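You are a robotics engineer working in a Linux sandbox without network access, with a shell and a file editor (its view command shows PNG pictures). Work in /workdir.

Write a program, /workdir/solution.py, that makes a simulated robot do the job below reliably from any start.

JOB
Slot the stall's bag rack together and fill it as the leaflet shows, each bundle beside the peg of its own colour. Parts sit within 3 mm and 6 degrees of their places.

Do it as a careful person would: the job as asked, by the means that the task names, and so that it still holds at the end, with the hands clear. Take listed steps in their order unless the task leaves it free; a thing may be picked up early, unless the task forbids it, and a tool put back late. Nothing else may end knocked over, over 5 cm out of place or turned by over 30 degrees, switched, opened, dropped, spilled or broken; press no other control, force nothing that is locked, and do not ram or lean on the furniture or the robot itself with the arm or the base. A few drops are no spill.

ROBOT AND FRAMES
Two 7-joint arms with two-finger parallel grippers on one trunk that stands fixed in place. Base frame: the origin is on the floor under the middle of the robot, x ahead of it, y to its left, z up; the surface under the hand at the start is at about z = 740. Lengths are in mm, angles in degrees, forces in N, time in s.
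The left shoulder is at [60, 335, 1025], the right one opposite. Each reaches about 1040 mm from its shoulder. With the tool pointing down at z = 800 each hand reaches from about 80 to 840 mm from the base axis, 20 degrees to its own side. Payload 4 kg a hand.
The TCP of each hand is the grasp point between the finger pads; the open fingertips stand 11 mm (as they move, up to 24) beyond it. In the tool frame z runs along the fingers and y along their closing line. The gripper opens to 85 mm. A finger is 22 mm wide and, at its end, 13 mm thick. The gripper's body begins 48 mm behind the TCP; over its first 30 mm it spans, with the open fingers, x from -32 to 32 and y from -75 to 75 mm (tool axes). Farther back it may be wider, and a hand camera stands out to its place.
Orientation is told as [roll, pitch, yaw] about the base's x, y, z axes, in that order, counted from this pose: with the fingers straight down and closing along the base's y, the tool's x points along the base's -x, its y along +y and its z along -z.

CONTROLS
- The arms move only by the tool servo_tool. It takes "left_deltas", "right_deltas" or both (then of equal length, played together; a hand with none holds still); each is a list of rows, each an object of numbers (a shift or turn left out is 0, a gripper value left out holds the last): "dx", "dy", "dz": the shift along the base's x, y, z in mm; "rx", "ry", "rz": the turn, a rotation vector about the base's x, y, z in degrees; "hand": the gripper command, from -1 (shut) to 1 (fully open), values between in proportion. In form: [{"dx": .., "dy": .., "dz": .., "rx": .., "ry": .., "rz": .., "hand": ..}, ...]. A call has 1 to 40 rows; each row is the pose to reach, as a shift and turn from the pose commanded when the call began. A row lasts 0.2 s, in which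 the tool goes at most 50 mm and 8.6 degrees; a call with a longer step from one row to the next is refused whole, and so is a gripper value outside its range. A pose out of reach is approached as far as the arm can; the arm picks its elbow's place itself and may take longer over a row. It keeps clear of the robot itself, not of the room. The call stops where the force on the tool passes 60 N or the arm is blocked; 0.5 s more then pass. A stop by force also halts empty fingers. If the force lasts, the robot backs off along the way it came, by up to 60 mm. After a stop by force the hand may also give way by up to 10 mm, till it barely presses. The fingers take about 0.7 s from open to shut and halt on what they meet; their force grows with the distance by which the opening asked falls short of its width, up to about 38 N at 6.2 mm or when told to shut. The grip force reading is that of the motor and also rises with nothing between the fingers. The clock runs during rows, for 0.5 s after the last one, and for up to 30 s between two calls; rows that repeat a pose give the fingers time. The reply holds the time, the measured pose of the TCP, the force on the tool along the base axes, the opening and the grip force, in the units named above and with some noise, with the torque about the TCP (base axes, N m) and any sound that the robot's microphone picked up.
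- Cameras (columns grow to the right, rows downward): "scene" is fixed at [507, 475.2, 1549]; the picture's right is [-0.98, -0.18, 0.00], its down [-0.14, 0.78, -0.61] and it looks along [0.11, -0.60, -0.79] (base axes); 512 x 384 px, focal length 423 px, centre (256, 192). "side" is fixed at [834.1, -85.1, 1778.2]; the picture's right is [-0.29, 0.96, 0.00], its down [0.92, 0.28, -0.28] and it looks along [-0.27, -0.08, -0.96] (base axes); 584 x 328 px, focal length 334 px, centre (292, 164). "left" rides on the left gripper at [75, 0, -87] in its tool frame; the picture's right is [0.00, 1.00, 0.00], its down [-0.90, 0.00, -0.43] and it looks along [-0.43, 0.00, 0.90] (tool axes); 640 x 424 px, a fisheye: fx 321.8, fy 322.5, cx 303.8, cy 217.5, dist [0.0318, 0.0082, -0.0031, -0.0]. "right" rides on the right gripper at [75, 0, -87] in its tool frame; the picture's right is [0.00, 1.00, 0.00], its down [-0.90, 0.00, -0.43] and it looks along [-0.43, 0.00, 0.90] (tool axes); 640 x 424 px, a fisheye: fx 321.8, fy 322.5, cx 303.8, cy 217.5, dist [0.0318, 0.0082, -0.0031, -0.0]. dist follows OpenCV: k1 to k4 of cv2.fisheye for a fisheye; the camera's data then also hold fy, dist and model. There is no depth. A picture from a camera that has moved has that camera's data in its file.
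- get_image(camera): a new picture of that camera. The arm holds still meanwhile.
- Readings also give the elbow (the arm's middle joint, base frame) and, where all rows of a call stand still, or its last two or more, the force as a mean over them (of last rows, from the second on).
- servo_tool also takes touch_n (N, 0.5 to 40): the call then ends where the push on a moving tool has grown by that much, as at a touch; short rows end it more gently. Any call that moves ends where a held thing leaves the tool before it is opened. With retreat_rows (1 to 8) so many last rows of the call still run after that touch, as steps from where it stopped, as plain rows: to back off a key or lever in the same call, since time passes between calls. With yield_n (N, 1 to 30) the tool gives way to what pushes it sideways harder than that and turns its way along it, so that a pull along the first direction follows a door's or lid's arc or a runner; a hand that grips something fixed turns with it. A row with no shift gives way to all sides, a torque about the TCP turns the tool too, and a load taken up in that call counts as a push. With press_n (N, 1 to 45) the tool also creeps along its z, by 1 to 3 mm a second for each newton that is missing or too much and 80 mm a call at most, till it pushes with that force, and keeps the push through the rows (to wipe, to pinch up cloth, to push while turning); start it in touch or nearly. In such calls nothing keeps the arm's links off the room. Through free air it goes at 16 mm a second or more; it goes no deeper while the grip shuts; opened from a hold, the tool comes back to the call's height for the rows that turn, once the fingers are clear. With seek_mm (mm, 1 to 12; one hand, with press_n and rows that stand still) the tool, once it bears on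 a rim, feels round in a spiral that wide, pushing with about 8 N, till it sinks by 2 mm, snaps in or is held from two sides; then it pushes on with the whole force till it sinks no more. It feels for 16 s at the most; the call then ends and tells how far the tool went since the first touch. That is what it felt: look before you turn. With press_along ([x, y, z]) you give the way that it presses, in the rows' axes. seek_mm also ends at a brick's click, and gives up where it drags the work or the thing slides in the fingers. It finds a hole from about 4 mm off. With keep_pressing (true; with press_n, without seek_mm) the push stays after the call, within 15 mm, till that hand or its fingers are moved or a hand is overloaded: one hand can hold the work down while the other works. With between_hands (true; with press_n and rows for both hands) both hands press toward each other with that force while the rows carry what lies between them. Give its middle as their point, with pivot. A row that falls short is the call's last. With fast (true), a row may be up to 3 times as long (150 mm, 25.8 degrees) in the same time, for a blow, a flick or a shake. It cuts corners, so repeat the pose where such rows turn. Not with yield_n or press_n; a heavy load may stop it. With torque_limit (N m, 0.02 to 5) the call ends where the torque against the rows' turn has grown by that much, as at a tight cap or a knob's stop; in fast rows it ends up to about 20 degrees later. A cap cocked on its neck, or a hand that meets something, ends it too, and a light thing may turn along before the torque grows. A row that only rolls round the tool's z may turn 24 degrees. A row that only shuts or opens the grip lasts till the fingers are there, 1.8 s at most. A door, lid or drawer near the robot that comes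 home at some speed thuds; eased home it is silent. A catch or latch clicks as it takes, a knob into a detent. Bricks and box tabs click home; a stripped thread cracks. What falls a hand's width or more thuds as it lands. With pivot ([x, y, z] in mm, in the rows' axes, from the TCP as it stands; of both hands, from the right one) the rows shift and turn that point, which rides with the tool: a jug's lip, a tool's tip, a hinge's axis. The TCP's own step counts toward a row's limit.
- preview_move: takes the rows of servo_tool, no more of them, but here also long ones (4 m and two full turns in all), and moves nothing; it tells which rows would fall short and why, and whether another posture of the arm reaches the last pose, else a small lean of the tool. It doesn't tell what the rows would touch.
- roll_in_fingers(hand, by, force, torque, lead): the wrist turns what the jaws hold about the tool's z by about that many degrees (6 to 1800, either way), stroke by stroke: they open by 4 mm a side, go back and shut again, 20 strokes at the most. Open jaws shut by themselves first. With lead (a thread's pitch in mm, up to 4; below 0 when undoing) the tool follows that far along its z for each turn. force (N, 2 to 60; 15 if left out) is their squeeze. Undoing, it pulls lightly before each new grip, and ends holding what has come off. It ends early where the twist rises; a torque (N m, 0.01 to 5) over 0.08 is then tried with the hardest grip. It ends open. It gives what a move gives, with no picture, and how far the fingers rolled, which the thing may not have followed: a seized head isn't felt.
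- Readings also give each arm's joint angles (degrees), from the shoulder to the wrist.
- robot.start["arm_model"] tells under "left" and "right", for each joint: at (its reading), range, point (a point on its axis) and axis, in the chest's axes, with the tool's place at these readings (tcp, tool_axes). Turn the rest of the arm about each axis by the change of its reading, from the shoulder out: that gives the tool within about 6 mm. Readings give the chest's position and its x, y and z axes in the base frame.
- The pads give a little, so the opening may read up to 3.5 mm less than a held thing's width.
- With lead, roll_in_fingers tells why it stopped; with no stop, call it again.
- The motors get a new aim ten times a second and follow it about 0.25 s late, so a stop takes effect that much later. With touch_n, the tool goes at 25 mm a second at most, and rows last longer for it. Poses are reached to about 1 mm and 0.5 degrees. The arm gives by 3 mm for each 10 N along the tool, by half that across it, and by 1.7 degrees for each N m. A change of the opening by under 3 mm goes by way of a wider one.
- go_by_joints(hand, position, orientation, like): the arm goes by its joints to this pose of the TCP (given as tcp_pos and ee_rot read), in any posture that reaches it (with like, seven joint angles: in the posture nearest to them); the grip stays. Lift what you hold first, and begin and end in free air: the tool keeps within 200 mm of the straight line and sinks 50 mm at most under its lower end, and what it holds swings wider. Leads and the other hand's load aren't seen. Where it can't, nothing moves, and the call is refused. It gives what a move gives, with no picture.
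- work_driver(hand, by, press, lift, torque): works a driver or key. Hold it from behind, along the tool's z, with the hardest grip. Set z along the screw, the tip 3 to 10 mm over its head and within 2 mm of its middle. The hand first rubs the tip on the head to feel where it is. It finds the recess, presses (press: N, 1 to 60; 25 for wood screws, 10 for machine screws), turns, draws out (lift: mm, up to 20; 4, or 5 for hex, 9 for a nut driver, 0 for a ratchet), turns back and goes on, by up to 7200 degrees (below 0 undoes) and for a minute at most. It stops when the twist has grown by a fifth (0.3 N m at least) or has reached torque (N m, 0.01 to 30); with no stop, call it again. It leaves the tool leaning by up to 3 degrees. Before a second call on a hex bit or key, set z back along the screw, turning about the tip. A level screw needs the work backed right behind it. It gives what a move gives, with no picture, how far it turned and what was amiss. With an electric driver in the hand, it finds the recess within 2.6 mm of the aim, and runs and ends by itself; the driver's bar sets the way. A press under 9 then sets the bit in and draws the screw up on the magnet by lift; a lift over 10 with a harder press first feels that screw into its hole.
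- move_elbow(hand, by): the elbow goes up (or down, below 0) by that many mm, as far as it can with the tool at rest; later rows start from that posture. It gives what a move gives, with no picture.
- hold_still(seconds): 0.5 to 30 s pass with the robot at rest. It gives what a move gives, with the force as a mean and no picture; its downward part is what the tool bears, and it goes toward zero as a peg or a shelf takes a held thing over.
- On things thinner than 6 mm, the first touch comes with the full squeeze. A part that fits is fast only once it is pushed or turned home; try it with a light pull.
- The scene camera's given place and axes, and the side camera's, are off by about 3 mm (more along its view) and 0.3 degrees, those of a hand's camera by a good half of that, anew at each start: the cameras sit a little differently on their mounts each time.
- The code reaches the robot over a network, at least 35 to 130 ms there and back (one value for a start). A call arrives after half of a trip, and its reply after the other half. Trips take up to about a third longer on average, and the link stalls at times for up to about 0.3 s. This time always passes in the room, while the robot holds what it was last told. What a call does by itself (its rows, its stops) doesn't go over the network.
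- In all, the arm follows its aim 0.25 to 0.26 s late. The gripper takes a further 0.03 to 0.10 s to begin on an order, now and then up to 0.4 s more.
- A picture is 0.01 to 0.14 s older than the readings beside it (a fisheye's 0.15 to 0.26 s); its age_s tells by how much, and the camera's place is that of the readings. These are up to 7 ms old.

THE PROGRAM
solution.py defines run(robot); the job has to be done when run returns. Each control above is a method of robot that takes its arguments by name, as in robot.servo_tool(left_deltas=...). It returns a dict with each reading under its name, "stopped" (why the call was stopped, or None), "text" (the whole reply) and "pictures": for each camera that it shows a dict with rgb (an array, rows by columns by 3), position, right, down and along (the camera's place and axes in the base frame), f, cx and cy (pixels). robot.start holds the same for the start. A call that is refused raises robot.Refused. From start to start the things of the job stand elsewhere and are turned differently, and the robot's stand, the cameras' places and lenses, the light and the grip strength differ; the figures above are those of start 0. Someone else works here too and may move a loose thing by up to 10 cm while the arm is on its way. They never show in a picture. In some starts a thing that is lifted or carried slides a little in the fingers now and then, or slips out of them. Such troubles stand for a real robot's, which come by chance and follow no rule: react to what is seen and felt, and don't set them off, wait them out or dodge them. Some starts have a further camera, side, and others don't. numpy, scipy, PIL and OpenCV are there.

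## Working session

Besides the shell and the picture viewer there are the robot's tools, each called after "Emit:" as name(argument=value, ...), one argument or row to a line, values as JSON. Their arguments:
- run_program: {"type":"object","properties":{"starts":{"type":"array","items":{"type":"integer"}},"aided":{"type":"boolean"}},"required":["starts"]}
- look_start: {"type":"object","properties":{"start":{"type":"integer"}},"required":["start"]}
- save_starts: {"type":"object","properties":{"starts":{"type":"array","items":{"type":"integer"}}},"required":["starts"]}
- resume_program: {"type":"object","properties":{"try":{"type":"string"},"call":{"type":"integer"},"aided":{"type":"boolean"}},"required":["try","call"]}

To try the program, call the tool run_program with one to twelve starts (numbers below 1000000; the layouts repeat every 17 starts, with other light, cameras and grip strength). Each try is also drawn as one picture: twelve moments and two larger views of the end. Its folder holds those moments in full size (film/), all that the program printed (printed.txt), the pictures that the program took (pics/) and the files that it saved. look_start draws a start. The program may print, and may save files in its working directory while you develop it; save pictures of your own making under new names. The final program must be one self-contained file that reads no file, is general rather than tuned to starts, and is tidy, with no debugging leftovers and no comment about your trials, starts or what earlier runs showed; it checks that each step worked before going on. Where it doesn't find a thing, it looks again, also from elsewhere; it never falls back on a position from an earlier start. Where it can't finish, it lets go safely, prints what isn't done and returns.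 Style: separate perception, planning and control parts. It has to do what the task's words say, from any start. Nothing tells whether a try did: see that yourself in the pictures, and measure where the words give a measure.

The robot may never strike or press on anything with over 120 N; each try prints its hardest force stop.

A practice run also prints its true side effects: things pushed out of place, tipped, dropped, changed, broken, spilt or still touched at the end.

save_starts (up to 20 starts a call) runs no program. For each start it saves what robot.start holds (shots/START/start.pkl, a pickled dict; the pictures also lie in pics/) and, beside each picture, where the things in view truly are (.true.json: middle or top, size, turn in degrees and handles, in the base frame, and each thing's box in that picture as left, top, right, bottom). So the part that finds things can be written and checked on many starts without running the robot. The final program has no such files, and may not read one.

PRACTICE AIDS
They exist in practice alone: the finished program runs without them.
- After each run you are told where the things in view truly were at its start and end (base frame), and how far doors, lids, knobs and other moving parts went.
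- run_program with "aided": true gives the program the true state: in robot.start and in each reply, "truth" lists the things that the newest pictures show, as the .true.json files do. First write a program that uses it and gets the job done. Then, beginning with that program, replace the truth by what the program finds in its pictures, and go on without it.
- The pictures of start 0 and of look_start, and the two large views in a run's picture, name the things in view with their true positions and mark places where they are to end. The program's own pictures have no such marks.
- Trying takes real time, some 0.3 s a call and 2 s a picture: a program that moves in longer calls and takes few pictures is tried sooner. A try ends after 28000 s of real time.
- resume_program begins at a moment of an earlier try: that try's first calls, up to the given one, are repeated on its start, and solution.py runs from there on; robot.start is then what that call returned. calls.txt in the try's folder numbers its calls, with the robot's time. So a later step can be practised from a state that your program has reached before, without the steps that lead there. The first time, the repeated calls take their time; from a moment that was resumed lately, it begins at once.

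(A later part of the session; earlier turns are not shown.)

```bash
cd /workdir; cat src/40_scene.py src/45_observe.py src/50_reach.py
```

```text
# ======================================================================================================
# What is known about the table
# ======================================================================================================

@dataclass(eq=False)
class Place:
    """A place for a part, in one of the scene's frames."""
    frame: str
    local: np.ndarray
    depth: float = 0.0                # how far the part sinks in between other things
    snug: bool = False                # a peg's hole, which takes a firm grip from straight above


@dataclass(eq=False)
class Part:
    shape: Shape
    colour: str
    place: Place = None               # None while it is held or lost
    seat: Place = None                # the seat in the rack that it fills
    held: bool = False

    def __str__(self):
        return f'{self.colour} {self.shape.name}' if self.shape in (PEG, BUNDLE) else self.shape.name


def seats_for(part):
    """The seats in the rack that a part may fill."""
    def seat(x, y, foot, depth):
        middle = -PEG.TIP if part.shape is PEG else part.shape.size[2] / 2
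        return Place('rack', level(x, y, foot + middle, 90 * (part.shape is SIDE)), depth, part.shape is PEG)

    if part.shape is SIDE:
        return [seat(x, 0, -SOCKET_DEPTH, SOCKET_DEPTH) for x in (GROOVE_X, -GROOVE_X)]
    if part.shape is WALL:
        return [seat(0, y, 0, SIDE.size[2] - SOCKET_DEPTH) for y in WALL_Y]
    if part.shape is POST:
        return [seat(x, POST_Y, -SOCKET_DEPTH, SOCKET_DEPTH) for x in (-POST_X, POST_X)]
    if part.shape is SIGN:
        depth = POST_SLOT + SIGN_NOTCH
        return [seat(0, POST_Y, POST.size[2] - SOCKET_DEPTH - depth, depth)]
    y = BAY_Y[COLOURS.index(part.colour)]
    return [seat(PEG_X, y, -SOCKET_DEPTH, SOCKET_DEPTH) if part.shape is PEG else seat(0, y, 0, WALL.size[2])]


class Scene:
    FIXTURES = {'rack': BASE, 'bar': BAR, 'stand': STAND, 'leaflet': LEAFLET}

    def __init__(self):
        self.frames = {'table': np.eye(4)}
        self.parts = ([Part(SIDE, 'teal') for _ in range(2)] + [Part(WALL, 'wood') for _ in WALL_Y]
                      + [Part(PEG, colour) for colour in COLOURS] + [Part(POST, 'wood') for _ in range(2)]
                      + [Part(SIGN, 'orange')] + [Part(BUNDLE, colour) for colour in COLOURS])
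        self.slots = []
        self.table = np.zeros((0, 3)), np.zeros(0)

    def all(self, shape):
        return [part for part in self.parts if part.shape is shape]

    def missing(self, shape):
        return [part for part in self.all(shape) if not part.place and not part.held]

    def due(self):
        """The parts that the leaflet's present step still asks for."""
        waiting = [part for part in self.parts if not part.seat]
        return [part for part in waiting if part.shape is waiting[0].shape]

    def on_rack(self, part):
        x, y, _ = apply(inv(self.frames['rack']), place_of(self.pose(part.place))) if part.place else (np.inf,) * 3
        return BASE_OUTLINE[0] < x < BASE_OUTLINE[1] and BASE_OUTLINE[2] < y < BASE_OUTLINE[3]

    def plates(self):
        return [part for part in self.parts if part.shape in (SIDE, WALL, SIGN)]

    def pose(self, place):
        return self.frames[place.frame] @ place.local

    def place_at(self, shape, pose):
        """A pose as a place: in the frame of the fixture in which the part stands, if there is one."""
        foot = apply(pose, [(0, 0, PEG.TIP + 2 if shape is PEG else 2 - shape.size[2] / 2)])
        for name in ('rack', 'bar', 'stand'):
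            if name in self.frames and self.FIXTURES[name].boxes.at(self.frames[name]).distances(foot).min() == 0:
                return Place(name, inv(self.frames[name]) @ pose, SOCKET_DEPTH)
        return Place('table', pose)

    def forget_loose(self):
        for part in self.parts:
            part.place = part.seat
        for name in ('bar', 'stand'):
            self.frames.pop(name, None)

    def fast(self, name):
        """The parts that stand in a fixture without play."""
        return [part for part in self.parts if name == 'rack' and part.seat and part.shape in (SIDE, WALL, POST)]

    def model(self, name):
        """A fixture together with the parts that stand fast in it, as one shape."""
        boxes, lines = self.FIXTURES[name].boxes, [self.FIXTURES[name].lines]
        for part in self.fast(name):
            local = part.seat.local
            boxes = boxes + part.shape.boxes.at(local)
            lines.append(np.c_[apply(local, part.shape.lines[:, :3]), part.shape.lines[:, 3:] @ local[:3, :3].T])
        return Shape(name, boxes, np.vstack(lines))

    def boxes(self, without=()):
        """Everything on the table but some parts, or fixtures given by name."""
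        things = [shape.boxes.at(self.frames[name]) for name, shape in self.FIXTURES.items()
                  if name in self.frames and name not in without]
        things += [part.shape.boxes.at(self.pose(part.place)) for part in self.parts
                   if part.place and part not in without]
        return sum(things, Boxes())

    def obstacles(self, without=()):
        """What a hand has to keep clear of; it may come very near to the surfaces that parts rest on."""
        floors = Boxes.spanning((0, 1500, -1500, 1500, TABLE - 100, TABLE)) + self.boxes([*self.parts, 'leaflet'])
        return floors.at(shift(z=-1.5)) + self.boxes([*without, 'rack', 'bar', 'stand'])

    def lookalikes(self, peg):
        """The things that show a peg's colour too."""
        others = [part for part in self.parts if part is peg or part.colour != peg.colour]
        return self.boxes([*others, 'rack', 'bar', 'stand']).grown(2.5)

    def vacant(self, places):
        taken = self.boxes(self.FIXTURES)
        return [place for place in places if place.frame in self.frames and taken.distances(place_of(self.pose(place))[None]).min(initial=99) > 5]

    def open_seats(self, part):
        taken = [other.seat.local for other in self.parts if other.seat and other is not part]
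        return [seat for seat in seats_for(part) if all(distance(seat.local, local) > 1 for local in taken)]


class Observer:
    """Keeps the scene in step with what the pictures show."""

    def __init__(self, scene):
        self.scene = scene

    def find_rack(self, shots, area=WORKSPACE):
        scene = self.scene
        if scene.fast('rack'):
            model, blockers = scene.model('rack'), scene.boxes(['rack', *scene.fast('rack')])
            match = best_of([settle(model, scene.frames['rack'], shots, blockers)], 0.45, 60)
        else:
            match = find_base(shots, area)
        if match:
            scene.frames['rack'] = match.pose
        return match is not None

    def find_missing(self, shots, left, right):
        """Look for all that has no place yet: plates in the left area, and the rest in the right one."""
        scene = self.scene
        self.find_seated(shots)
        if 'leaflet' not in scene.frames and (match := find_leaflet(shots, scene.frames['rack'])):
            scene.frames['leaflet'] = match.pose
        for part in scene.missing(BUNDLE):
            if match := find_upright_bundle(part.colour, shots, right, scene.boxes()):
                part.place = scene.place_at(BUNDLE, match.pose)
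        if 'bar' not in scene.frames and (match := find_bar(shots, right, scene.boxes())):
            scene.frames['bar'] = match.pose
        if 'bar' in scene.frames:
            self.find_posts(shots)
        self.find_plates(shots, left)
        for part in scene.missing(PEG):
            if match := find_peg(part.colour, shots, WORKSPACE, scene.boxes(), scene.lookalikes(part)):
                part.place = scene.place_at(PEG, match.pose)

    def find_seated(self, shots):
        """See whether a part that the present step asks for is in a seat already."""
        scene = self.scene
        for part in [part for part in scene.due() if not part.place and not part.held]:
            any(self.check_place(part, seat, shots, 0.55) for seat in scene.open_seats(part))

    def find_posts(self, shots):
        scene = self.scene
        for place in scene.vacant([Place('bar', post_in_bar(np.eye(4), x), SOCKET_DEPTH) for x in BAR_POSTS]):
            match = fit(POST, scene.pose(place), shots, np.array([3, 3, 0.5, 0.3, 0.3, 0.5]), scene.boxes())
            if match.holds(0.4) and scene.missing(POST):
                scene.missing(POST)[0].place = scene.place_at(POST, match.pose)

    def find_plates(self, shots, area):
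        scene, found = self.scene, []
        for shape in (SIDE, SIGN, WALL):
            stored = [scene.pose(part.place) for part in scene.plates() if part.place and not part.seat]
            yaws = yaw_of(stored[0]) + np.arange(-4.0, 5.0) if stored else np.arange(0, 180, 2.0)
            if parts := scene.missing(shape):
                blockers = scene.boxes(['stand'])
                for part, match in zip(parts, find_stored_plates(shape, parts[0].colour, len(parts), shots, area,
                                                                 blockers, yaws)):
                    part.place = Place('table', match.pose)
                    found.append(part)
        if found and 'stand' not in scene.frames:
            first = scene.pose(found[0].place)
            x, y, _ = apply(inv(first), [place_of(scene.pose(part.place)) for part in found]).T
            middle = apply(first, (np.median(x), (y.min() + y.max()) / 2, 0))
            scene.frames['stand'] = level(*middle[:2], TABLE, yaw_of(first))
            scene.slots = list(y - (y.min() + y.max()) / 2)
        for part in found:
            part.place = scene.place_at(part.shape, scene.pose(part.place))

    def match_part(self, part, pose, shots, slack, span=5.0):
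        """Fit a part that rests near a pose; span widens the search along its loose freedoms first."""
        blockers = self.scene.boxes([part])
        if part.shape is PEG:
            view = PegView(part.colour, place_of(pose), shots, blockers, self.scene.lookalikes(part))
            blob = view.fit(pose, np.r_[abs(pose[:3, :3]) @ slack[:3], slack[3:5]])
            outlines = [fit(PEG, guess, shots, slack, blockers, prior=pose) for guess in (pose, blob.pose)]
            return (best_of(outlines, 0.55) or blob) if blob.holds(0.6, 20) else None
        spans = np.where(slack >= 2, span * np.array([1, 1, 1, 0.6, 0.6, 0.6]), 0.0)
        guess = sweep(part.shape, pose, shots, spans, np.maximum(spans / 6, 0.5), blockers)
        return best_of([fit(part.shape, guess, shots, slack, blockers, (3, 2, 1.5))], 0.4)

    def confirm(self, part, shots):
        """Refine the place of a part that should be at rest where it was last seen; tells whether it is there."""
        scene = self.scene
        pose = scene.pose(part.place)
        if part.shape is PEG:
            slack = np.array([4, 4, 0.5, 0, 0, 0]) if abs(pose[2, 2]) > 0.95 else np.array([0.7, 4, 4, 15, 1, 0])
        elif part.shape is POST:
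            slack = np.array([3, 3, 0.5, 0.5, 0.5, 1.5])
        else:
            slack = np.array([4, 3, 0.5, 0.3 if part.shape is BUNDLE else 1.5, 0.3, 2])
        match = self.match_part(part, pose, shots, slack)
        print('   confirm', part, match and (round(match.support, 2), match.count, untwist(inv(pose) @ match.pose).round(1)))  # DBG
        if match:
            part.place = scene.place_at(part.shape, match.pose)
        return match is not None

    def check_place(self, part, place, shots, support=0.4):
        """Measure a part at a place; it counts as seated only if it sits as it should. Tells whether it is there."""
        scene = self.scene
        meant = scene.pose(place)
        match = self.match_part(part, meant, shots, np.array([3, 1.9, 1.9, 1.9, 1.9, 1.9]))
        if match is None or match.support < support:
            return False
        error = untwist(inv(meant) @ match.pose)
        print('   verify', part, round(match.support, 2), match.count, error.round(1))  # DBG
        if length(error[:3]) > 3.5 or length(error[3:]) > 5:
            part.place, part.seat = scene.place_at(part.shape, match.pose), None
            print('OFF', part, error.round(1))  # DBG
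        else:
            part.place = place
            part.seat = place if any(distance(scene.pose(seat), meant) < 1 for seat in seats_for(part)) else None
        return True

    def register(self, name, shots, held):
        """Tie shots to a fixture: the first one gives its pose, and the others' cameras are moved to agree.

        Returns the shots that show the fixture, or nothing if the first one does not.
        """
        scene = self.scene
        model, frame, blockers = scene.model(name), scene.frames[name], scene.boxes([name, *scene.fast(name)]) + held
        matches = []
        for shot in shots:
            guess = sweep(model, frame, [shot], (4, 4, 0, 0, 0, 0.6), (0.8, 0.8, 1, 1, 1, 0.3), blockers)
            matches.append(fit(model, guess, [shot], np.array([3, 3, 1, 0.25, 0.25, 0.5]), blockers, (3, 2, 1.5)))
        print('   register', [(round(m.support, 2), m.count, untwist(inv(frame) @ m.pose)[[0, 1, 2, 5]].round(1)) for m in matches])  # DBG
        if not matches[0].holds(0.35, 25):
            return []
        seen = matches[0].pose
        scene.frames[name] = level(*place_of(seen), yaw_of(seen))
        return [shot.moved(seen @ inv(match.pose)) for shot, match in zip(shots, matches) if match.holds(0.35, 25)]

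    def in_hand(self, part, tool, grip, shots):
        """The held part's pose in the tool frame, or None if it can't be made out.

        Between the pads it can only slide and pivot; it is taken to have done so only if that fits clearly better.
        """
        shape, pose, blockers = part.shape, tool @ grip, self.scene.boxes([part])
        free, pads = sliding_freedoms(grip), apply(inv(grip), 14 * Z)
        firm = fit(shape, pose, shots, np.where(free, (0.8, 0.8, 0.8, 0.3, 0.3, 0.3), 0.25), blockers, (3, 2, 1.5))
        sinking = free[:3] * -pose[2, :3]
        guesses = [sweep(shape, pose @ shift(*sunk * sinking), shots, free * 8, np.ones(6), blockers, pads)
                   for sunk in ((0,) if shape is PEG else (0, 14, 28))]
        slid = max((fit(shape, guess, shots, np.where(free, 3.0, 0.25), blockers, (3, 2, 1.5)) for guess in guesses),
                   key=lambda match: match.support * (match.count > 0.6 * firm.count))
        gain = slid.support - firm.support
        match = best_of([slid if gain > 0.1 and gain * firm.count > 8 else firm], 0.4)
        print('   in hand', part, firm.count, *[(round(m.support, 2), untwist(inv(pose) @ m.pose)[free].round(1)) for m in (firm, slid)], 'SLID' if match is slid else '')  # DBG
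        return match and inv(tool) @ match.pose

# ======================================================================================================
# Planning: reach and paths
# ======================================================================================================

class Arm:
    """What one arm can reach, judged with its elbow up."""

    def __init__(self, side, model, chest):
        joints = np.array(model['point'], float) + chest
        self.side, self.sign = side, 1.0 if side == 'left' else -1.0
        self.shoulder = np.r_[joints[0, :2], joints[1, 2]]
        self.upper, self.fore = length(joints[3] - joints[1]), length(joints[5] - joints[3])
        self.hand = length(np.array(model['tcp']) + chest - joints[5])

    def posture(self, tools):
        """For tool poses: the wrist's place, its bend, the hand's spin from the middle of its range, the forearm."""
        fingers = tools[..., :3, 2]
        wrist = place_of(tools) - self.hand * fingers
        span = np.minimum(length(wrist - self.shoulder), self.upper + self.fore - 1e-3)[..., None]
        out = unit(wrist - self.shoulder)
        up = unit(Z - out * out[..., 2:])
        along = (self.upper ** 2 - self.fore ** 2 + span ** 2) / (2 * span)
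        forearm = (span - along) * out - np.sqrt(np.maximum(self.upper ** 2 - along ** 2, 0)) * up
        hinge = -unit(np.cross(forearm, fingers))
        closing = tools[..., :3, 1]
        spin = np.degrees(np.arctan2(np.sum(np.cross(closing, hinge) * fingers, -1), np.sum(closing * hinge, -1)))
        return wrist, angle(forearm, fingers), spin, forearm

    def margin(self, tools, strict=True):
        """How far tool poses lie inside the arm's range, in mm of reach or their like; negative if outside."""
        wrist, bend, spin, _ = self.posture(tools)
        span = length(wrist - self.shoulder)
        limits = [self.upper + self.fore - 3 - span, span - 270, 3 * (112 - bend), wrist[..., 0] - 160]
        if strict:
            limits += [3 * (bend - 15), 2 * (145 - abs(spin)), wrist[..., 0] - 190, self.sign * wrist[..., 1] + 130]
        return np.min(limits, 0)

    def gaps(self, tools, body, others):
        """Clearance of the hand (a body in the tool frame) and of the forearm from other boxes, up to 80 mm."""
        wrist, _, _, forearm = self.posture(tools)
        along = [others.distances(wrist - share * forearm).min(1) - 50 for share in np.linspace(0, 1, 6)]
        return np.min([body.gaps(tools, others, 80.0), *along], 0)

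    def parked(self):
        """A pose out to the arm's own side, from which the other arm is free to work."""
        return level(430, self.shoulder[1] + self.sign * 130, TABLE + 290, 180 + self.sign * 20) @ DOWN

    def pulled_in(self, tools):
        """Tool poses drawn level toward the shoulder as far as is needed to reach them."""
        out = self.posture(tools)[0] - self.shoulder
        limit = np.sqrt(np.maximum((self.upper + self.fore - 3.5) ** 2 - out[:, 2] ** 2, 0))
        tools = tools.copy()
        tools[:, :2, 3] -= unit(out[:, :2]) * np.maximum(length(out[:, :2]) - limit, 0)[:, None]
        return tools

    def yaw_and_lean(self, tool, spin=None):
        """A tool pose as a yaw, counted on through the last joint's range, and a lean from the vertical."""
        lean = swing(-Z, tool[:3, 2])
        yaw = yaw_of(turn(-lean) @ tool @ DOWN)
        wrist, _, usual, _ = self.posture(tool)
        out = wrist - self.shoulder
        near = 180 + np.degrees(np.arctan2(out[1], out[0])) + (usual if spin is None else spin)
        return near + wrap(yaw - near), lean

    def between(self, start, goal, shares, spin=None):
        """Tool poses on the way from start to goal, turning the way round that the last joint allows."""
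        (yaw0, lean0), (yaw1, lean1) = self.yaw_and_lean(start, spin), self.yaw_and_lean(goal)
        if angle(start[:3, 1], goal[:3, 1]) < 12 and spin is None:
            yaw1 = yaw0 + wrap(yaw1 - yaw0)
        shares = np.asarray(shares, float)[:, None]
        turns = (Rotation.from_rotvec(lean0 + shares * (lean1 - lean0), degrees=True)
                 * Rotation.from_rotvec((yaw0 + shares * (yaw1 - yaw0)) * Z, degrees=True))
        poses = np.tile(np.eye(4), (len(shares), 1, 1))
        poses[:, :3, :3] = turns.as_matrix() @ DOWN[:3, :3]
        poses[:, :3, 3] = place_of(start) + shares * (place_of(goal) - place_of(start))
        return poses


def line(start, goal, count=12):
    """Poses on the straight way from start to goal."""
    return np.array([start @ twist(share * untwist(inv(start) @ goal)) for share in np.linspace(0, 1, count)])


def turned_between(poses):
    steps = poses[1:, :3, :3] @ poses[:-1, :3, :3].transpose(0, 2, 1)
    return np.degrees(Rotation.from_matrix(steps).magnitude())


def resample(poses, mm, degrees):
    """Rows along a finely sampled path, none longer than mm or degrees, eased in and out."""
    effort = np.maximum(length(np.diff(place_of(poses), axis=0)) / mm, turned_between(poses) / degrees)
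    effort = np.r_[0, np.cumsum(effort + 1e-9)]
    total = effort[-1]
    if total <= 2.5:
        marks = np.linspace(0, total, int(np.ceil(total)) + 1)[1:]
    else:
        marks = np.r_[np.linspace(0.5, total - 0.5, int(np.ceil(total - 1)) + 1), total]
    rows = []
    for mark in marks:
        i = int(np.clip(np.searchsorted(effort, mark), 1, len(effort) - 1))
        share = (mark - effort[i - 1]) / (effort[i] - effort[i - 1])
        rows.append(poses[i - 1] @ twist(share * untwist(inv(poses[i - 1]) @ poses[i])))
    return np.array(rows)
```

```bash
cd /workdir; cat src/55_plan.py src/60_control.py
```

```text
def route(arm, start, goal, body, obstacles, other_arm, spin):
    """A way up, across and down that keeps the body (boxes in the tool frame) clear, as three legs."""
    ends = np.array([start, goal])
    clear_ends, apart = body.gaps(ends, obstacles), min(40.0, arm.gaps(ends[:1], body, other_arm)[0] - 5)
    reach = length(body.corners()[:, :2]).max()
    best, best_slack = None, -4.0
    for height in np.arange(min(start[2, 3], goal[2, 3]), 1140, 15.0):
        a, b = (shift(z=max(height - end[2, 3], 0)) @ end for end in ends)
        across = arm.between(a, b, np.linspace(0, 1, 41), spin)
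        legs = [arm.pulled_in(leg) for leg in (line(start, a, 8), across, line(b, goal, 8))]
        path = np.concatenate(legs)
        needed = np.full(len(path), 24.0)
        for end, clear in zip(ends, clear_ends):
            strayed = length(place_of(path - end)[:, :2]) + reach * length(path[:, :3, 0] - end[:3, 0])
            needed = np.minimum(needed, clear - 1 + 0.4 * strayed)
        slack = (body.gaps(path, obstacles) - needed).min()
        if (slack > best_slack and arm.margin(path[8:-8], strict=False).min() > 0
                and arm.gaps(path, body, other_arm).min() > apart):
            best, best_slack = legs, slack
            if slack >= 0:
                break
    return best


def eyes_round(target, away, slopes):
    """Points on rings above a target, at some angles from the vertical."""
    return np.array([apply(level(*target, azimuth) @ turn(Y, slope), away * Z)
                     for slope in slopes for azimuth in range(0, 360, 20)])


def poses_seeing(eye, target):
    """Tool poses that put the hand's camera at an eye point, with the target in view and clear of the fingers."""
    toward = swing(-Z, target - eye)
    turns = (Rotation.from_rotvec(np.repeat([[0.0], [0.35], [0.7], [1.0]], 18, 0) * toward, degrees=True)
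             * Rotation.from_rotvec(np.tile(np.arange(0, 360, 20), 4)[:, None] * Z, degrees=True))
    poses = np.tile(np.eye(4), (len(turns), 1, 1))
    poses[:, :3, :3] = turns.as_matrix() @ DOWN[:3, :3]
    poses[:, :3, 3] = eye - poses[:, :3, :3] @ place_of(CAMERA_MOUNT)
    return poses[in_view(poses, target)]


def in_view(tools, target):
    cameras = tools @ CAMERA_MOUNT
    right, down, along = np.einsum('ni,nij->jn', target - place_of(cameras), cameras[:, :3, :3])
    return (abs(right) < 0.5 * along) & (down > -0.42 * along) & (down < 0.03 * along)


def insight(shape, pose, eye, blockers, freedoms):
    """How firmly the edges that an eye sees pin down some of a thing's six freedoms (an information matrix)."""
    lines = shape.edges(apply(inv(pose), eye))
    lines = lines[~blockers.hide(eye, apply(pose, lines[:, :3]))]
    sight = lines[:, :3] - apply(inv(pose), eye)
    normals = np.cross(unit(sight), lines[:, 3:]) * (300 / length(sight))[:, None]
    rows = np.c_[normals, np.cross(lines[:, :3], normals) / shape.size.max() * 2][:, freedoms]
    return rows.T @ rows


# ======================================================================================================
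# Planning: grasps and moves
# ======================================================================================================

class Grasps:
    """The ways to hold a kind of part, as tool poses in its frame, and the turns that leave it looking the same."""

    def __init__(self, width, openings, release, choices, turns=(0, 180)):
        self.width, self.openings, self.release = width, openings, release
        self.poses = np.array([shift(x, 0, z) @ turn(Z, yaw) @ turn(Y, tilt) @ DOWN @ shift(z=bite - finger_reach(width))
                               for x, z, yaw, tilt, bite, _ in choices])
        self.costs = np.array([choice[-1] for choice in choices])
        self.symmetries = np.array([turn(Z, degrees) for degrees in turns])


def plate_grasps(shape, offsets):
    """Grasps on the top edge, best near the first offset, where the camera also sees the plate's end."""
    thickness, top = shape.size[1], shape.size[2] / 2
    return Grasps(thickness, (22.0, 30.0), thickness + 10,
                  [(x, top - depth, 0, tilt, 12, 0.04 * abs(x - offsets[0]) + abs(tilt - 2) / 12 + (24 - depth) / 3)
                   for x in offsets for depth in (24, 14) for tilt in (0, -10, 10, -20, 20, -30, 30, -40, 40, 50)])


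GRASPS = {
    SIDE: plate_grasps(SIDE, (-24, 0, 24)),
    WALL: plate_grasps(WALL, (-22, 0, 22)),
    SIGN: plate_grasps(SIGN, (-20, 0, 20, 40)),
    POST: Grasps(16.0, (28.0, 36.0), 26.0,
                 [(0, z, yaw, tilt, 12, 0.07 * abs(tilt) + (z - 44) / 3)
                  for z in (44, 54) for yaw in (0, 90) for tilt in range(-40, 51, 10)]),
    BUNDLE: Grasps(34.0, (41.0, 46.0, 54.0, 68.0), 40.0,
                   [(x, 57.5 - depth, 0, tilt, 6, 0.06 * abs(x) + 0.08 * abs(tilt) + 0.75 * (28 - depth))
                    for x in (0, -20, 20, -40, 40) for tilt in (0, -12, 12, -24, 24, 36) for depth in (16, 22, 28)]),
    PEG: Grasps(19.0, (26.0, 32.0), 26.0,
                [(side * x, z, 0, side * tilt, bite, cost) for side in (1, -1) for x, z, tilt, bite, cost in (
                    (0, 4, 0, 10, 0), (0, 4, 6, 10, 0), (0, 4, 10, 9, 0.2), (0, 3, 15, 8, 0.5), (4.5, 4, 0, 10, 0.7),
                    (4.5, 4, 5, 10, 0.7), (5.5, 5, -2.5, 9, 1.5), (0, 1, 30, 4, 2), (0, -0.4, 45, 1, 3), (0, 2.4, 60, 3.5, 3), (0, 3, 75, 5.5, 2),
                    (0, 0, 90, 8, 1), (0, 5, 90, 8, 2), (0, -5, 90, 8, 2), (0, -3, 105, 5.5, 2), (0, -2.4, 120, 3.5, 3),
                    (0, 0.4, 135, 1, 3))], range(0, 360, 15))}


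def clearance_cost(gaps):
    return np.where(gaps > 0, 10 / np.maximum(gaps, 1.5) - 1 + 12 * np.maximum(1.5 - gaps, 0), np.inf)


@dataclass
class Option:
    """One end of a move: the part's pose as gripped (in the frame of its place), the opening and any drop."""
    local: np.ndarray
    opening: float
    drop: float


@dataclass
class Move:
    part: Part
    arm: Arm
    grasp: np.ndarray
    pick: Option
    target: Place
    put: Option
    cost: float


def cost_of(chain):
    return sum(move.cost + 12 for move in chain) if chain else np.inf


class Planner:
    """Chooses hands, grasps and stops on the way for the scene as it is known."""

    def __init__(self, scene, arms):
        self.scene, self.arms = scene, arms
        self.wear = {(part, arm): np.zeros(len(GRASPS[part.shape].poses)) for part in scene.parts for arm in arms}

    def tried(self, move):
        """Make a grasp dearer, so that a move which has to be made again is made another way."""
        self.wear[move.part, move.arm] += 1.5 * (GRASPS[move.part.shape].poses == move.grasp).all((1, 2))

    def variants(self, part, place, picking):
        """The part's poses in the grip at a place, with their costs and drops.

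        A loose plate or bundle can be tipped over by the closing fingers, which brings a far one within reach, and
        a bundle can be let go a little above its seat, where the fingers have no room to go down with it.
        """
        shape, local = part.shape, place.local
        choices = [(local, 0.0, 0.0)]
        upright = self.scene.pose(place)[2, 2] > 0.95
        if picking and upright and (shape, place.frame) == (BUNDLE, 'table'):
            pivot = shift(z=10)
            choices += [(shift(z=abs(lean) / 8) @ local @ pivot @ turn(X, lean) @ inv(pivot), 6 + abs(lean) / 2, 0.0)
                        for lean in (-21, -14, -7, 7, 14, 21)]
        elif picking and place.frame == 'stand':
            pivot = shift(z=7 - shape.size[2] / 2)
            foot = level(*place_of(local @ pivot), yaw_of(local))
            choices = [(foot @ turn(X, lean) @ inv(pivot), abs(lean), 0.0) for lean in (0, -2.5, 2.5, -4.5, 4.5)]
        elif not picking and shape is BUNDLE and place.depth:
            choices += [(local, 1 + 0.5 * drop, drop) for drop in np.arange(9.0, 40.0, 3.0)]
        return [(pose @ turned, cost, drop) for pose, cost, drop in choices for turned in GRASPS[shape].symmetries]

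    def options(self, part, place, arm, picking, ignored=(), poses=None):
        """For each of the part's grasps, the cost of its best use at a place (or infinity), and that use."""
        grasps, frame = GRASPS[part.shape], self.scene.frames[place.frame]
        variants = self.variants(part, place, picking)
        poses = grasps.poses if poses is None else poses
        tools = np.array([shift(z=drop) @ frame @ local for local, _, drop in variants])[:, None] @ poses
        margins = np.minimum(arm.margin(tools), arm.margin(shift(z=place.depth + 12) @ tools))
        costs = (np.array([cost for _, cost, _ in variants])[:, None] + 0.08 * np.maximum(45 - margins, 0)
                 + 0.03 * np.maximum(angle(tools[..., :3, 2], -Z) - 45, 0) + 0.01 * np.maximum(-arm.sign * tools[..., 1, 3], 0))
        costs[(margins < 1) | (tools[..., 2, 2] > (-0.94 if place.snug and not picking else -0.3))] = np.inf
        others = self.scene.obstacles([part, *ignored]).near(place_of(self.scene.pose(place)), 420)
        live = np.isfinite(costs)
        costs[live] += clearance_cost(gripper_boxes(grasps.width).gaps(tools[live], others, 10.0))
        live = np.isfinite(costs)
        itself = part.shape.boxes.at(self.scene.pose(place)) if picking and part.shape is not PEG else Boxes()
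        widths = np.array(grasps.openings if picking else [grasps.release])
        gaps = np.array([np.minimum(gripper_boxes(width).gaps(tools[live], others + itself, 10.0),
                                    (width - grasps.width) / 2 if picking else 10.0) for width in widths])
        openings = np.zeros(costs.shape)
        openings[live] = widths[gaps.argmax(0)]
        costs[live] += clearance_cost(gaps.max(0))
        best = costs.argmin(0)
        return costs.min(0), [Option(variants[v][0], openings[v, g], variants[v][2]) for g, v in enumerate(best)]

    def put_with(self, part, arm, grasp, places):
        """The best of some places, with its option, for a part that is held by a grasp; None if there is none."""
        found = [(*self.options(part, place, arm, False, poses=grasp[None]), place) for place in places]
        costs, options, place = min(found, key=lambda entry: entry[0][0], default=([np.inf], None, None))
        return (place, options[0]) if np.isfinite(costs[0]) else None

    def moves(self, part, stops, ignored=()):
        """The cheapest chain of moves that takes a part to one of the last stops, by way of the earlier ones.

        The stops are given as lists of places; the search takes in one more list at a time, from the last.
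        """
        known = {}

        def at(place, arm, picking):
            if (place, arm, picking) not in known:
                known[place, arm, picking] = self.options(part, place, arm, picking, ignored)
            return known[place, arm, picking]

        def hop(source, target):
            found = []
            for arm in self.arms:
                pick_costs, picks = at(source, arm, True)
                if np.isfinite(pick_costs).any():
                    put_costs, puts = at(target, arm, False)
                    costs = pick_costs + put_costs + GRASPS[part.shape].costs + self.wear[part, arm]
                    g = costs.argmin()
                    if np.isfinite(costs[g]):
                        found.append(Move(part, arm, GRASPS[part.shape].poses[g], picks[g], target, puts[g], costs[g]))
            return min(found, key=lambda move: move.cost, default=None)

        def cheapest(source, onward):
            return min(([move, *rest] for target, rest in onward if (move := hop(source, target))),
                       key=cost_of, default=None)

        if not any(np.isfinite(at(part.place, arm, True)[0]).any() for arm in self.arms):
            return None
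        onward = [(place, []) for place in stops[-1]]
        for places in stops[-2::-1]:
            if (chain := cheapest(part.place, onward)) and cost_of(chain) < 45:
                return chain
            onward += [(place, chain) for place in places if (chain := cheapest(place, onward))]
        return cheapest(part.place, onward)

    def free_places(self, part, yaws):
        """For each arm and yaw, the two nearest places on the bare table that have room round them."""
        scene = self.scene
        points, room = scene.table
        here = place_of(scene.pose(part.place) if part.place else scene.frames['rack'])
        obstacles = scene.boxes([part])
        if part.shape is BUNDLE:
            busy = [PEG.boxes.at(scene.pose(peg.place)) for peg in scene.all(PEG) if peg.place]
            busy += [scene.FIXTURES[name].boxes.at(scene.frames[name]) for name in ('rack', 'stand')]
            obstacles += sum(busy, Boxes()).grown(65)
        rest = shift(z=PEG.RADIUS) @ turn(Y, 90) if part.shape is PEG else shift(z=part.shape.size[2] / 2)
        spots = points[(room > 30) & (points[:, :2] % 10 == 0).all(1)]
        spots = spots[np.argsort(length(spots - here))]
        found = []
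        for yaw, arm in itertools.product(yaws, self.arms):
            poses = np.tile(level(0, 0, 0, yaw) @ rest, (len(spots), 1, 1))
            poses[:, :3, 3] += spots
            above = np.tile(turn(Z, 180) @ DOWN, (len(spots), 1, 1))
            above[:, :3, 3] = spots + 140 * Z
            poses = poses[arm.margin(above) > 0]
            corners = apply(poses, part.shape.boxes.corners())[..., :2]
            cells = np.clip(np.round((corners - points[0, :2]) / 5), 0, (points[-1, :2] - points[0, :2]) / 5).astype(int)
            poses = poses[room.reshape(-1, int(np.ptp(points[:, 0]) / 5) + 1)[cells[..., 1], cells[..., 0]].min(1) > 12]
            poses = poses[part.shape.boxes.gaps(poses, obstacles, 80.0) > (70 if part.shape is PEG else 28)]
            for _ in range(2):
                found += [Place('table', pose) for pose in poses[:1]]
                poses = poses[(length(place_of(poses)[:, None] - place_of(poses[:1])) > 70).all(1)]
        return found

    def stops_for(self, part):
        """Where a part can be set down to be gripped anew, as lists in the order in which it would pass them."""
        scene = self.scene
        bare = not any(other.seat or scene.on_rack(other) for other in scene.parts if other is not part)
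        if part.shape is PEG:
            on_base = [Place('rack', level(0, y, PEG.RADIUS, yaw) @ turn(Y, 90))
                       for yaw in range(0, 360, 90) for y in (-50, 30)]
            in_sockets = [Place('rack', shift(x, POST_Y, PEG.HALF), SOCKET_DEPTH) for x in (-POST_X, POST_X)]
            in_bar = [Place('bar', shift(x, 0, PEG.HALF), SOCKET_DEPTH, True) for x in BAR_HOLES]
            return [on_base if bare else self.free_places(part, range(0, 360, 90)), scene.vacant(in_sockets),
                    scene.vacant(in_bar)]
        if part.shape is BUNDLE:
            on_base = [Place('rack', level(0, y, BUNDLE.size[2] / 2)) for y in (-50, 0)]
            return [on_base if bare else [], self.free_places(part, (0, 90))]
        if part.shape is POST:
            return [scene.vacant([Place('bar', post_in_bar(np.eye(4), x), SOCKET_DEPTH) for x in BAR_POSTS])]
        height = STAND_FLOOR + part.shape.size[2] / 2
        return [scene.vacant([Place('stand', shift(0, y, height), SOCKET_DEPTH) for y in scene.slots])]

    def chain(self, part, stops):
        """The moves that bring a part to one of the last stops, led by any that clear bundles out of its way."""
        best = self.moves(part, stops)
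        if cost_of(best) < 40 * len(best or ()):
            return best
        here = place_of(self.scene.pose(part.place))
        loose = [other for other in self.scene.all(BUNDLE) if other is not part and other.place and not other.seat
                 and BUNDLE.boxes.at(self.scene.pose(other.place)).distances(here[None]).min() < 110]
        aside = {other: self.moves(other, self.stops_for(other)) for other in loose}
        for count in (1, 2, 3):
            for blockers in itertools.combinations([other for other in loose if aside[other]], count):
                if rest := self.moves(part, stops, blockers):
                    best = min(best, [move for other in blockers for move in aside[other]] + rest, key=cost_of)
        return best

    def to_seat(self, part):
        """A chain of moves into the rack; of like seats the farthest is filled first, so as not to hide the others."""
        seats = sorted(self.scene.open_seats(part), key=lambda seat: -round(self.scene.pose(seat)[0, 3] / 30))
        return self.chain(part, [*self.stops_for(part), seats[:1]])

    def next_move(self):
        """What to do next, by the leaflet's order; None if there is no way on.

        Stray things are first taken off the rack, and fallen pegs are stood in the bar while the bare base still
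        leaves room to turn them.
        """
        scene = self.scene
        todo = [part for part in scene.due() if part.place]
        strays = [part for part in scene.parts if not part.seat and part not in todo and scene.on_rack(part)]
        fallen = [peg for peg in scene.all(PEG) if peg.place and scene.pose(peg.place)[2, 2] < 0.9
                  and not any(part.seat for part in scene.parts)]
        for parts in (strays, fallen):
            if chain := min((self.chain(part, self.stops_for(part)) for part in parts), key=cost_of, default=None):
                return chain[0]
        for parts in [[part for part in todo if scene.on_rack(part)], *([part] for part in todo if part.shape is BUNDLE), todo]:
            if chain := min(map(self.to_seat, parts), key=cost_of, default=None):
                return chain[0]
        return None

    def watchposts(self, arm, present, part, pose, tool, working):
        """Poses from which an idle hand's camera adds most to the working hand's own view of a part, best first."""
        blockers = self.scene.boxes([part]) + working
        target = place_of(pose) - 0.3 * part.shape.size[2] * Z
        freedoms = sliding_freedoms(inv(tool) @ pose)
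        own = insight(part.shape, pose, place_of(tool @ CAMERA_MOUNT), blockers, freedoms) + 0.05 * np.eye(freedoms.sum())
        obstacles = self.scene.obstacles() + Boxes.spanning((0, 1500, -1500, 1500, TABLE, TABLE + 110))
        swept = sum((working.at(shift(z=z)) for z in (-110, -55, 15)), Boxes())
        body, found = gripper_boxes(85), []
        choices = [poses_seeing(eye, target) for eye in eyes_round(target, 320, (30, 45, 58))]
        for poses in [present[None][in_view(present[None], target)], *choices]:
            poses = poses[arm.margin(poses) > 20]
            poses = poses[body.gaps(poses, obstacles, 40.0) > 30]
            poses = poses[arm.gaps(poses, body, swept) > 50]
            if len(poses):
                seen = insight(part.shape, pose, place_of(poses[0] @ CAMERA_MOUNT), blockers, freedoms)
                effort = (length(place_of(poses - present)) / 1500 + length((poses - present)[:, :3, 0]) / 8
                          + np.maximum(60 - arm.margin(poses), 0) / 200)
                merit = np.log(np.linalg.eigvalsh(own + seen)[0]) - effort.min() + 0.3 * (effort.min() < 0.02)
                found.append((merit, poses[effort.argmin()]))
        return [pose for _, pose in sorted(found, key=lambda entry: -entry[0])]


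# ======================================================================================================
# Control
# ======================================================================================================

class Setback(Exception):
    """A step did not work out; the job plans anew."""


class Lost(Setback):
    """Something is not where it was thought to be; the job looks over the table before it plans anew."""


class Hand:
    """One hand: its readings, its camera, what it holds and its basic moves."""

    def __init__(self, robot, side):
        self.robot, self.side, self.readings = robot, side, robot.start
        self.arm = Arm(side, robot.start['arm_model'][side], np.array(robot.start['chest position']))
        self.mount = CAMERA_MOUNT
        self.other = None
        self.part = None
        self.grip = np.eye(4)         # the held part's pose in the tool frame
        self.pose = self.measured()   # the tool's pose, with the readings' noise averaged over the last free moves
        self.averaged = 1

    def reading(self, name):
        return np.array(self.readings[f'{self.side}_{name}'], float)

    def measured(self):
        roll, pitch, yaw = self.reading('ee_rot')
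        return shift(*self.reading('tcp_pos')) @ turn(Z, yaw) @ turn(Y, pitch) @ turn(X, roll) @ DOWN

    @property
    def width(self):
        return float(self.reading('width'))

    @property
    def spin(self):
        return -self.arm.sign * self.reading('joint angles')[6]

    def holds(self, shape):
        return -min(3.5, 0.6 * GRASPS[shape].width) < self.width - GRASPS[shape].width < 3

    def body(self, width=None):
        """The hand with what it holds, in the tool frame."""
        return gripper_boxes(width or self.width) + (self.part.shape.boxes.at(self.grip) if self.part else Boxes())

    def boxes(self):
        """The room that the hand and its arm take up."""
        elbow, wrist = self.reading('elbow'), apply(self.pose, -self.arm.hand * Z)
        return (gripper_boxes(self.width).at(self.pose) + Boxes.bar(wrist, elbow, 45)
                + Boxes.bar(elbow, self.arm.shoulder, 50))

    def shot_of(self, picture):
        return Shot(picture, self.boxes().grown(1.0) + self.other.boxes(), self.pose @ self.mount)

    def look(self):
        return self.shot_of(self.robot.get_image(camera=self.side)['pictures'][self.side])

    def servo(self, poses, opening=None, **options):
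        """Play poses as the rows of one call; tells whether the hand got to the last of them."""
        start, rows = self.pose, []
        for pose in poses:
            six = np.r_[place_of(pose) - place_of(start), untwist(pose @ inv(start))[3:]]
            rows.append(dict(zip(('dx', 'dy', 'dz', 'rx', 'ry', 'rz'), np.round(six, 3).tolist())))
            if opening is not None:
                rows[-1]['hand'] = float(np.clip(opening / 42.5 - 1, -1, 1))
        self.readings = self.other.readings = self.robot.servo_tool(**{f'{self.side}_deltas': rows}, **options)
        missed = untwist(inv(poses[-1]) @ self.measured())
        if self.readings['stopped'] or length(missed[:3]) > 3: print('   servo', self.side, missed.round(1), self.reading('wrist_force'), (self.readings['stopped'] or '')[:90])  # DBG
        free = not self.readings['stopped'] and 'press_n' not in options
        self.averaged = min(self.averaged + 1, 5) if free and length(missed[:3]) < 3.5 and length(missed[3:]) < 1.5 else 1
        self.pose = poses[-1] @ twist(missed / self.averaged)
        return free and length(missed[:3]) < 6 and length(missed[3:]) < 3

    def follow(self, legs, opening=None, mm=40.0, degrees=7.0, **options):
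        """Follow finely sampled paths one after the other, coming to rest between them."""
        rows, last = [], self.pose
        for leg in legs:
            if distance(last, leg[-1]) > 0.05 or turned_between(np.array([last, *leg])).sum() > 0.05:
                rows += [*resample(np.array([last, *leg]), mm, degrees), leg[-1]]
                last = leg[-1]
        rows = np.array([*rows, last])
        turned = turned_between(np.array([self.pose, *rows])).cumsum()
        calls = np.maximum(np.arange(len(rows)) // 40, 0) if turned[-1] < 150 else (turned // 140).astype(int)
        parts = [piece for call in np.unique(calls)
                 for piece in np.array_split(rows[calls == call], (np.sum(calls == call) + 39) // 40)]
        return all(self.servo(piece, opening, **options) for piece in parts)

    def glide(self, goal, **options):
        """Go straight to a pose nearby."""
        return self.follow([self.arm.pulled_in(line(self.pose, goal))], **options)

    def feel(self, goal, force, mm=5.0):
        """Go straight to a pose, gently, unless something pushes back with this force."""
        return self.glide(goal, mm=mm, degrees=2.0, touch_n=force)

    def rise(self, by, force=15.0):
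        return self.feel(shift(z=by) @ self.pose, force)

    def seek(self, radius):
        """Feel round on a rim for the way in, and push down."""
        self.servo([self.pose] * 3, press_n=11.0, press_along=[0, 0, -1], seek_mm=radius)

    def open(self, width):
        self.servo([self.pose] * 2, width)

    def shut(self):
        self.open(0.0)
```

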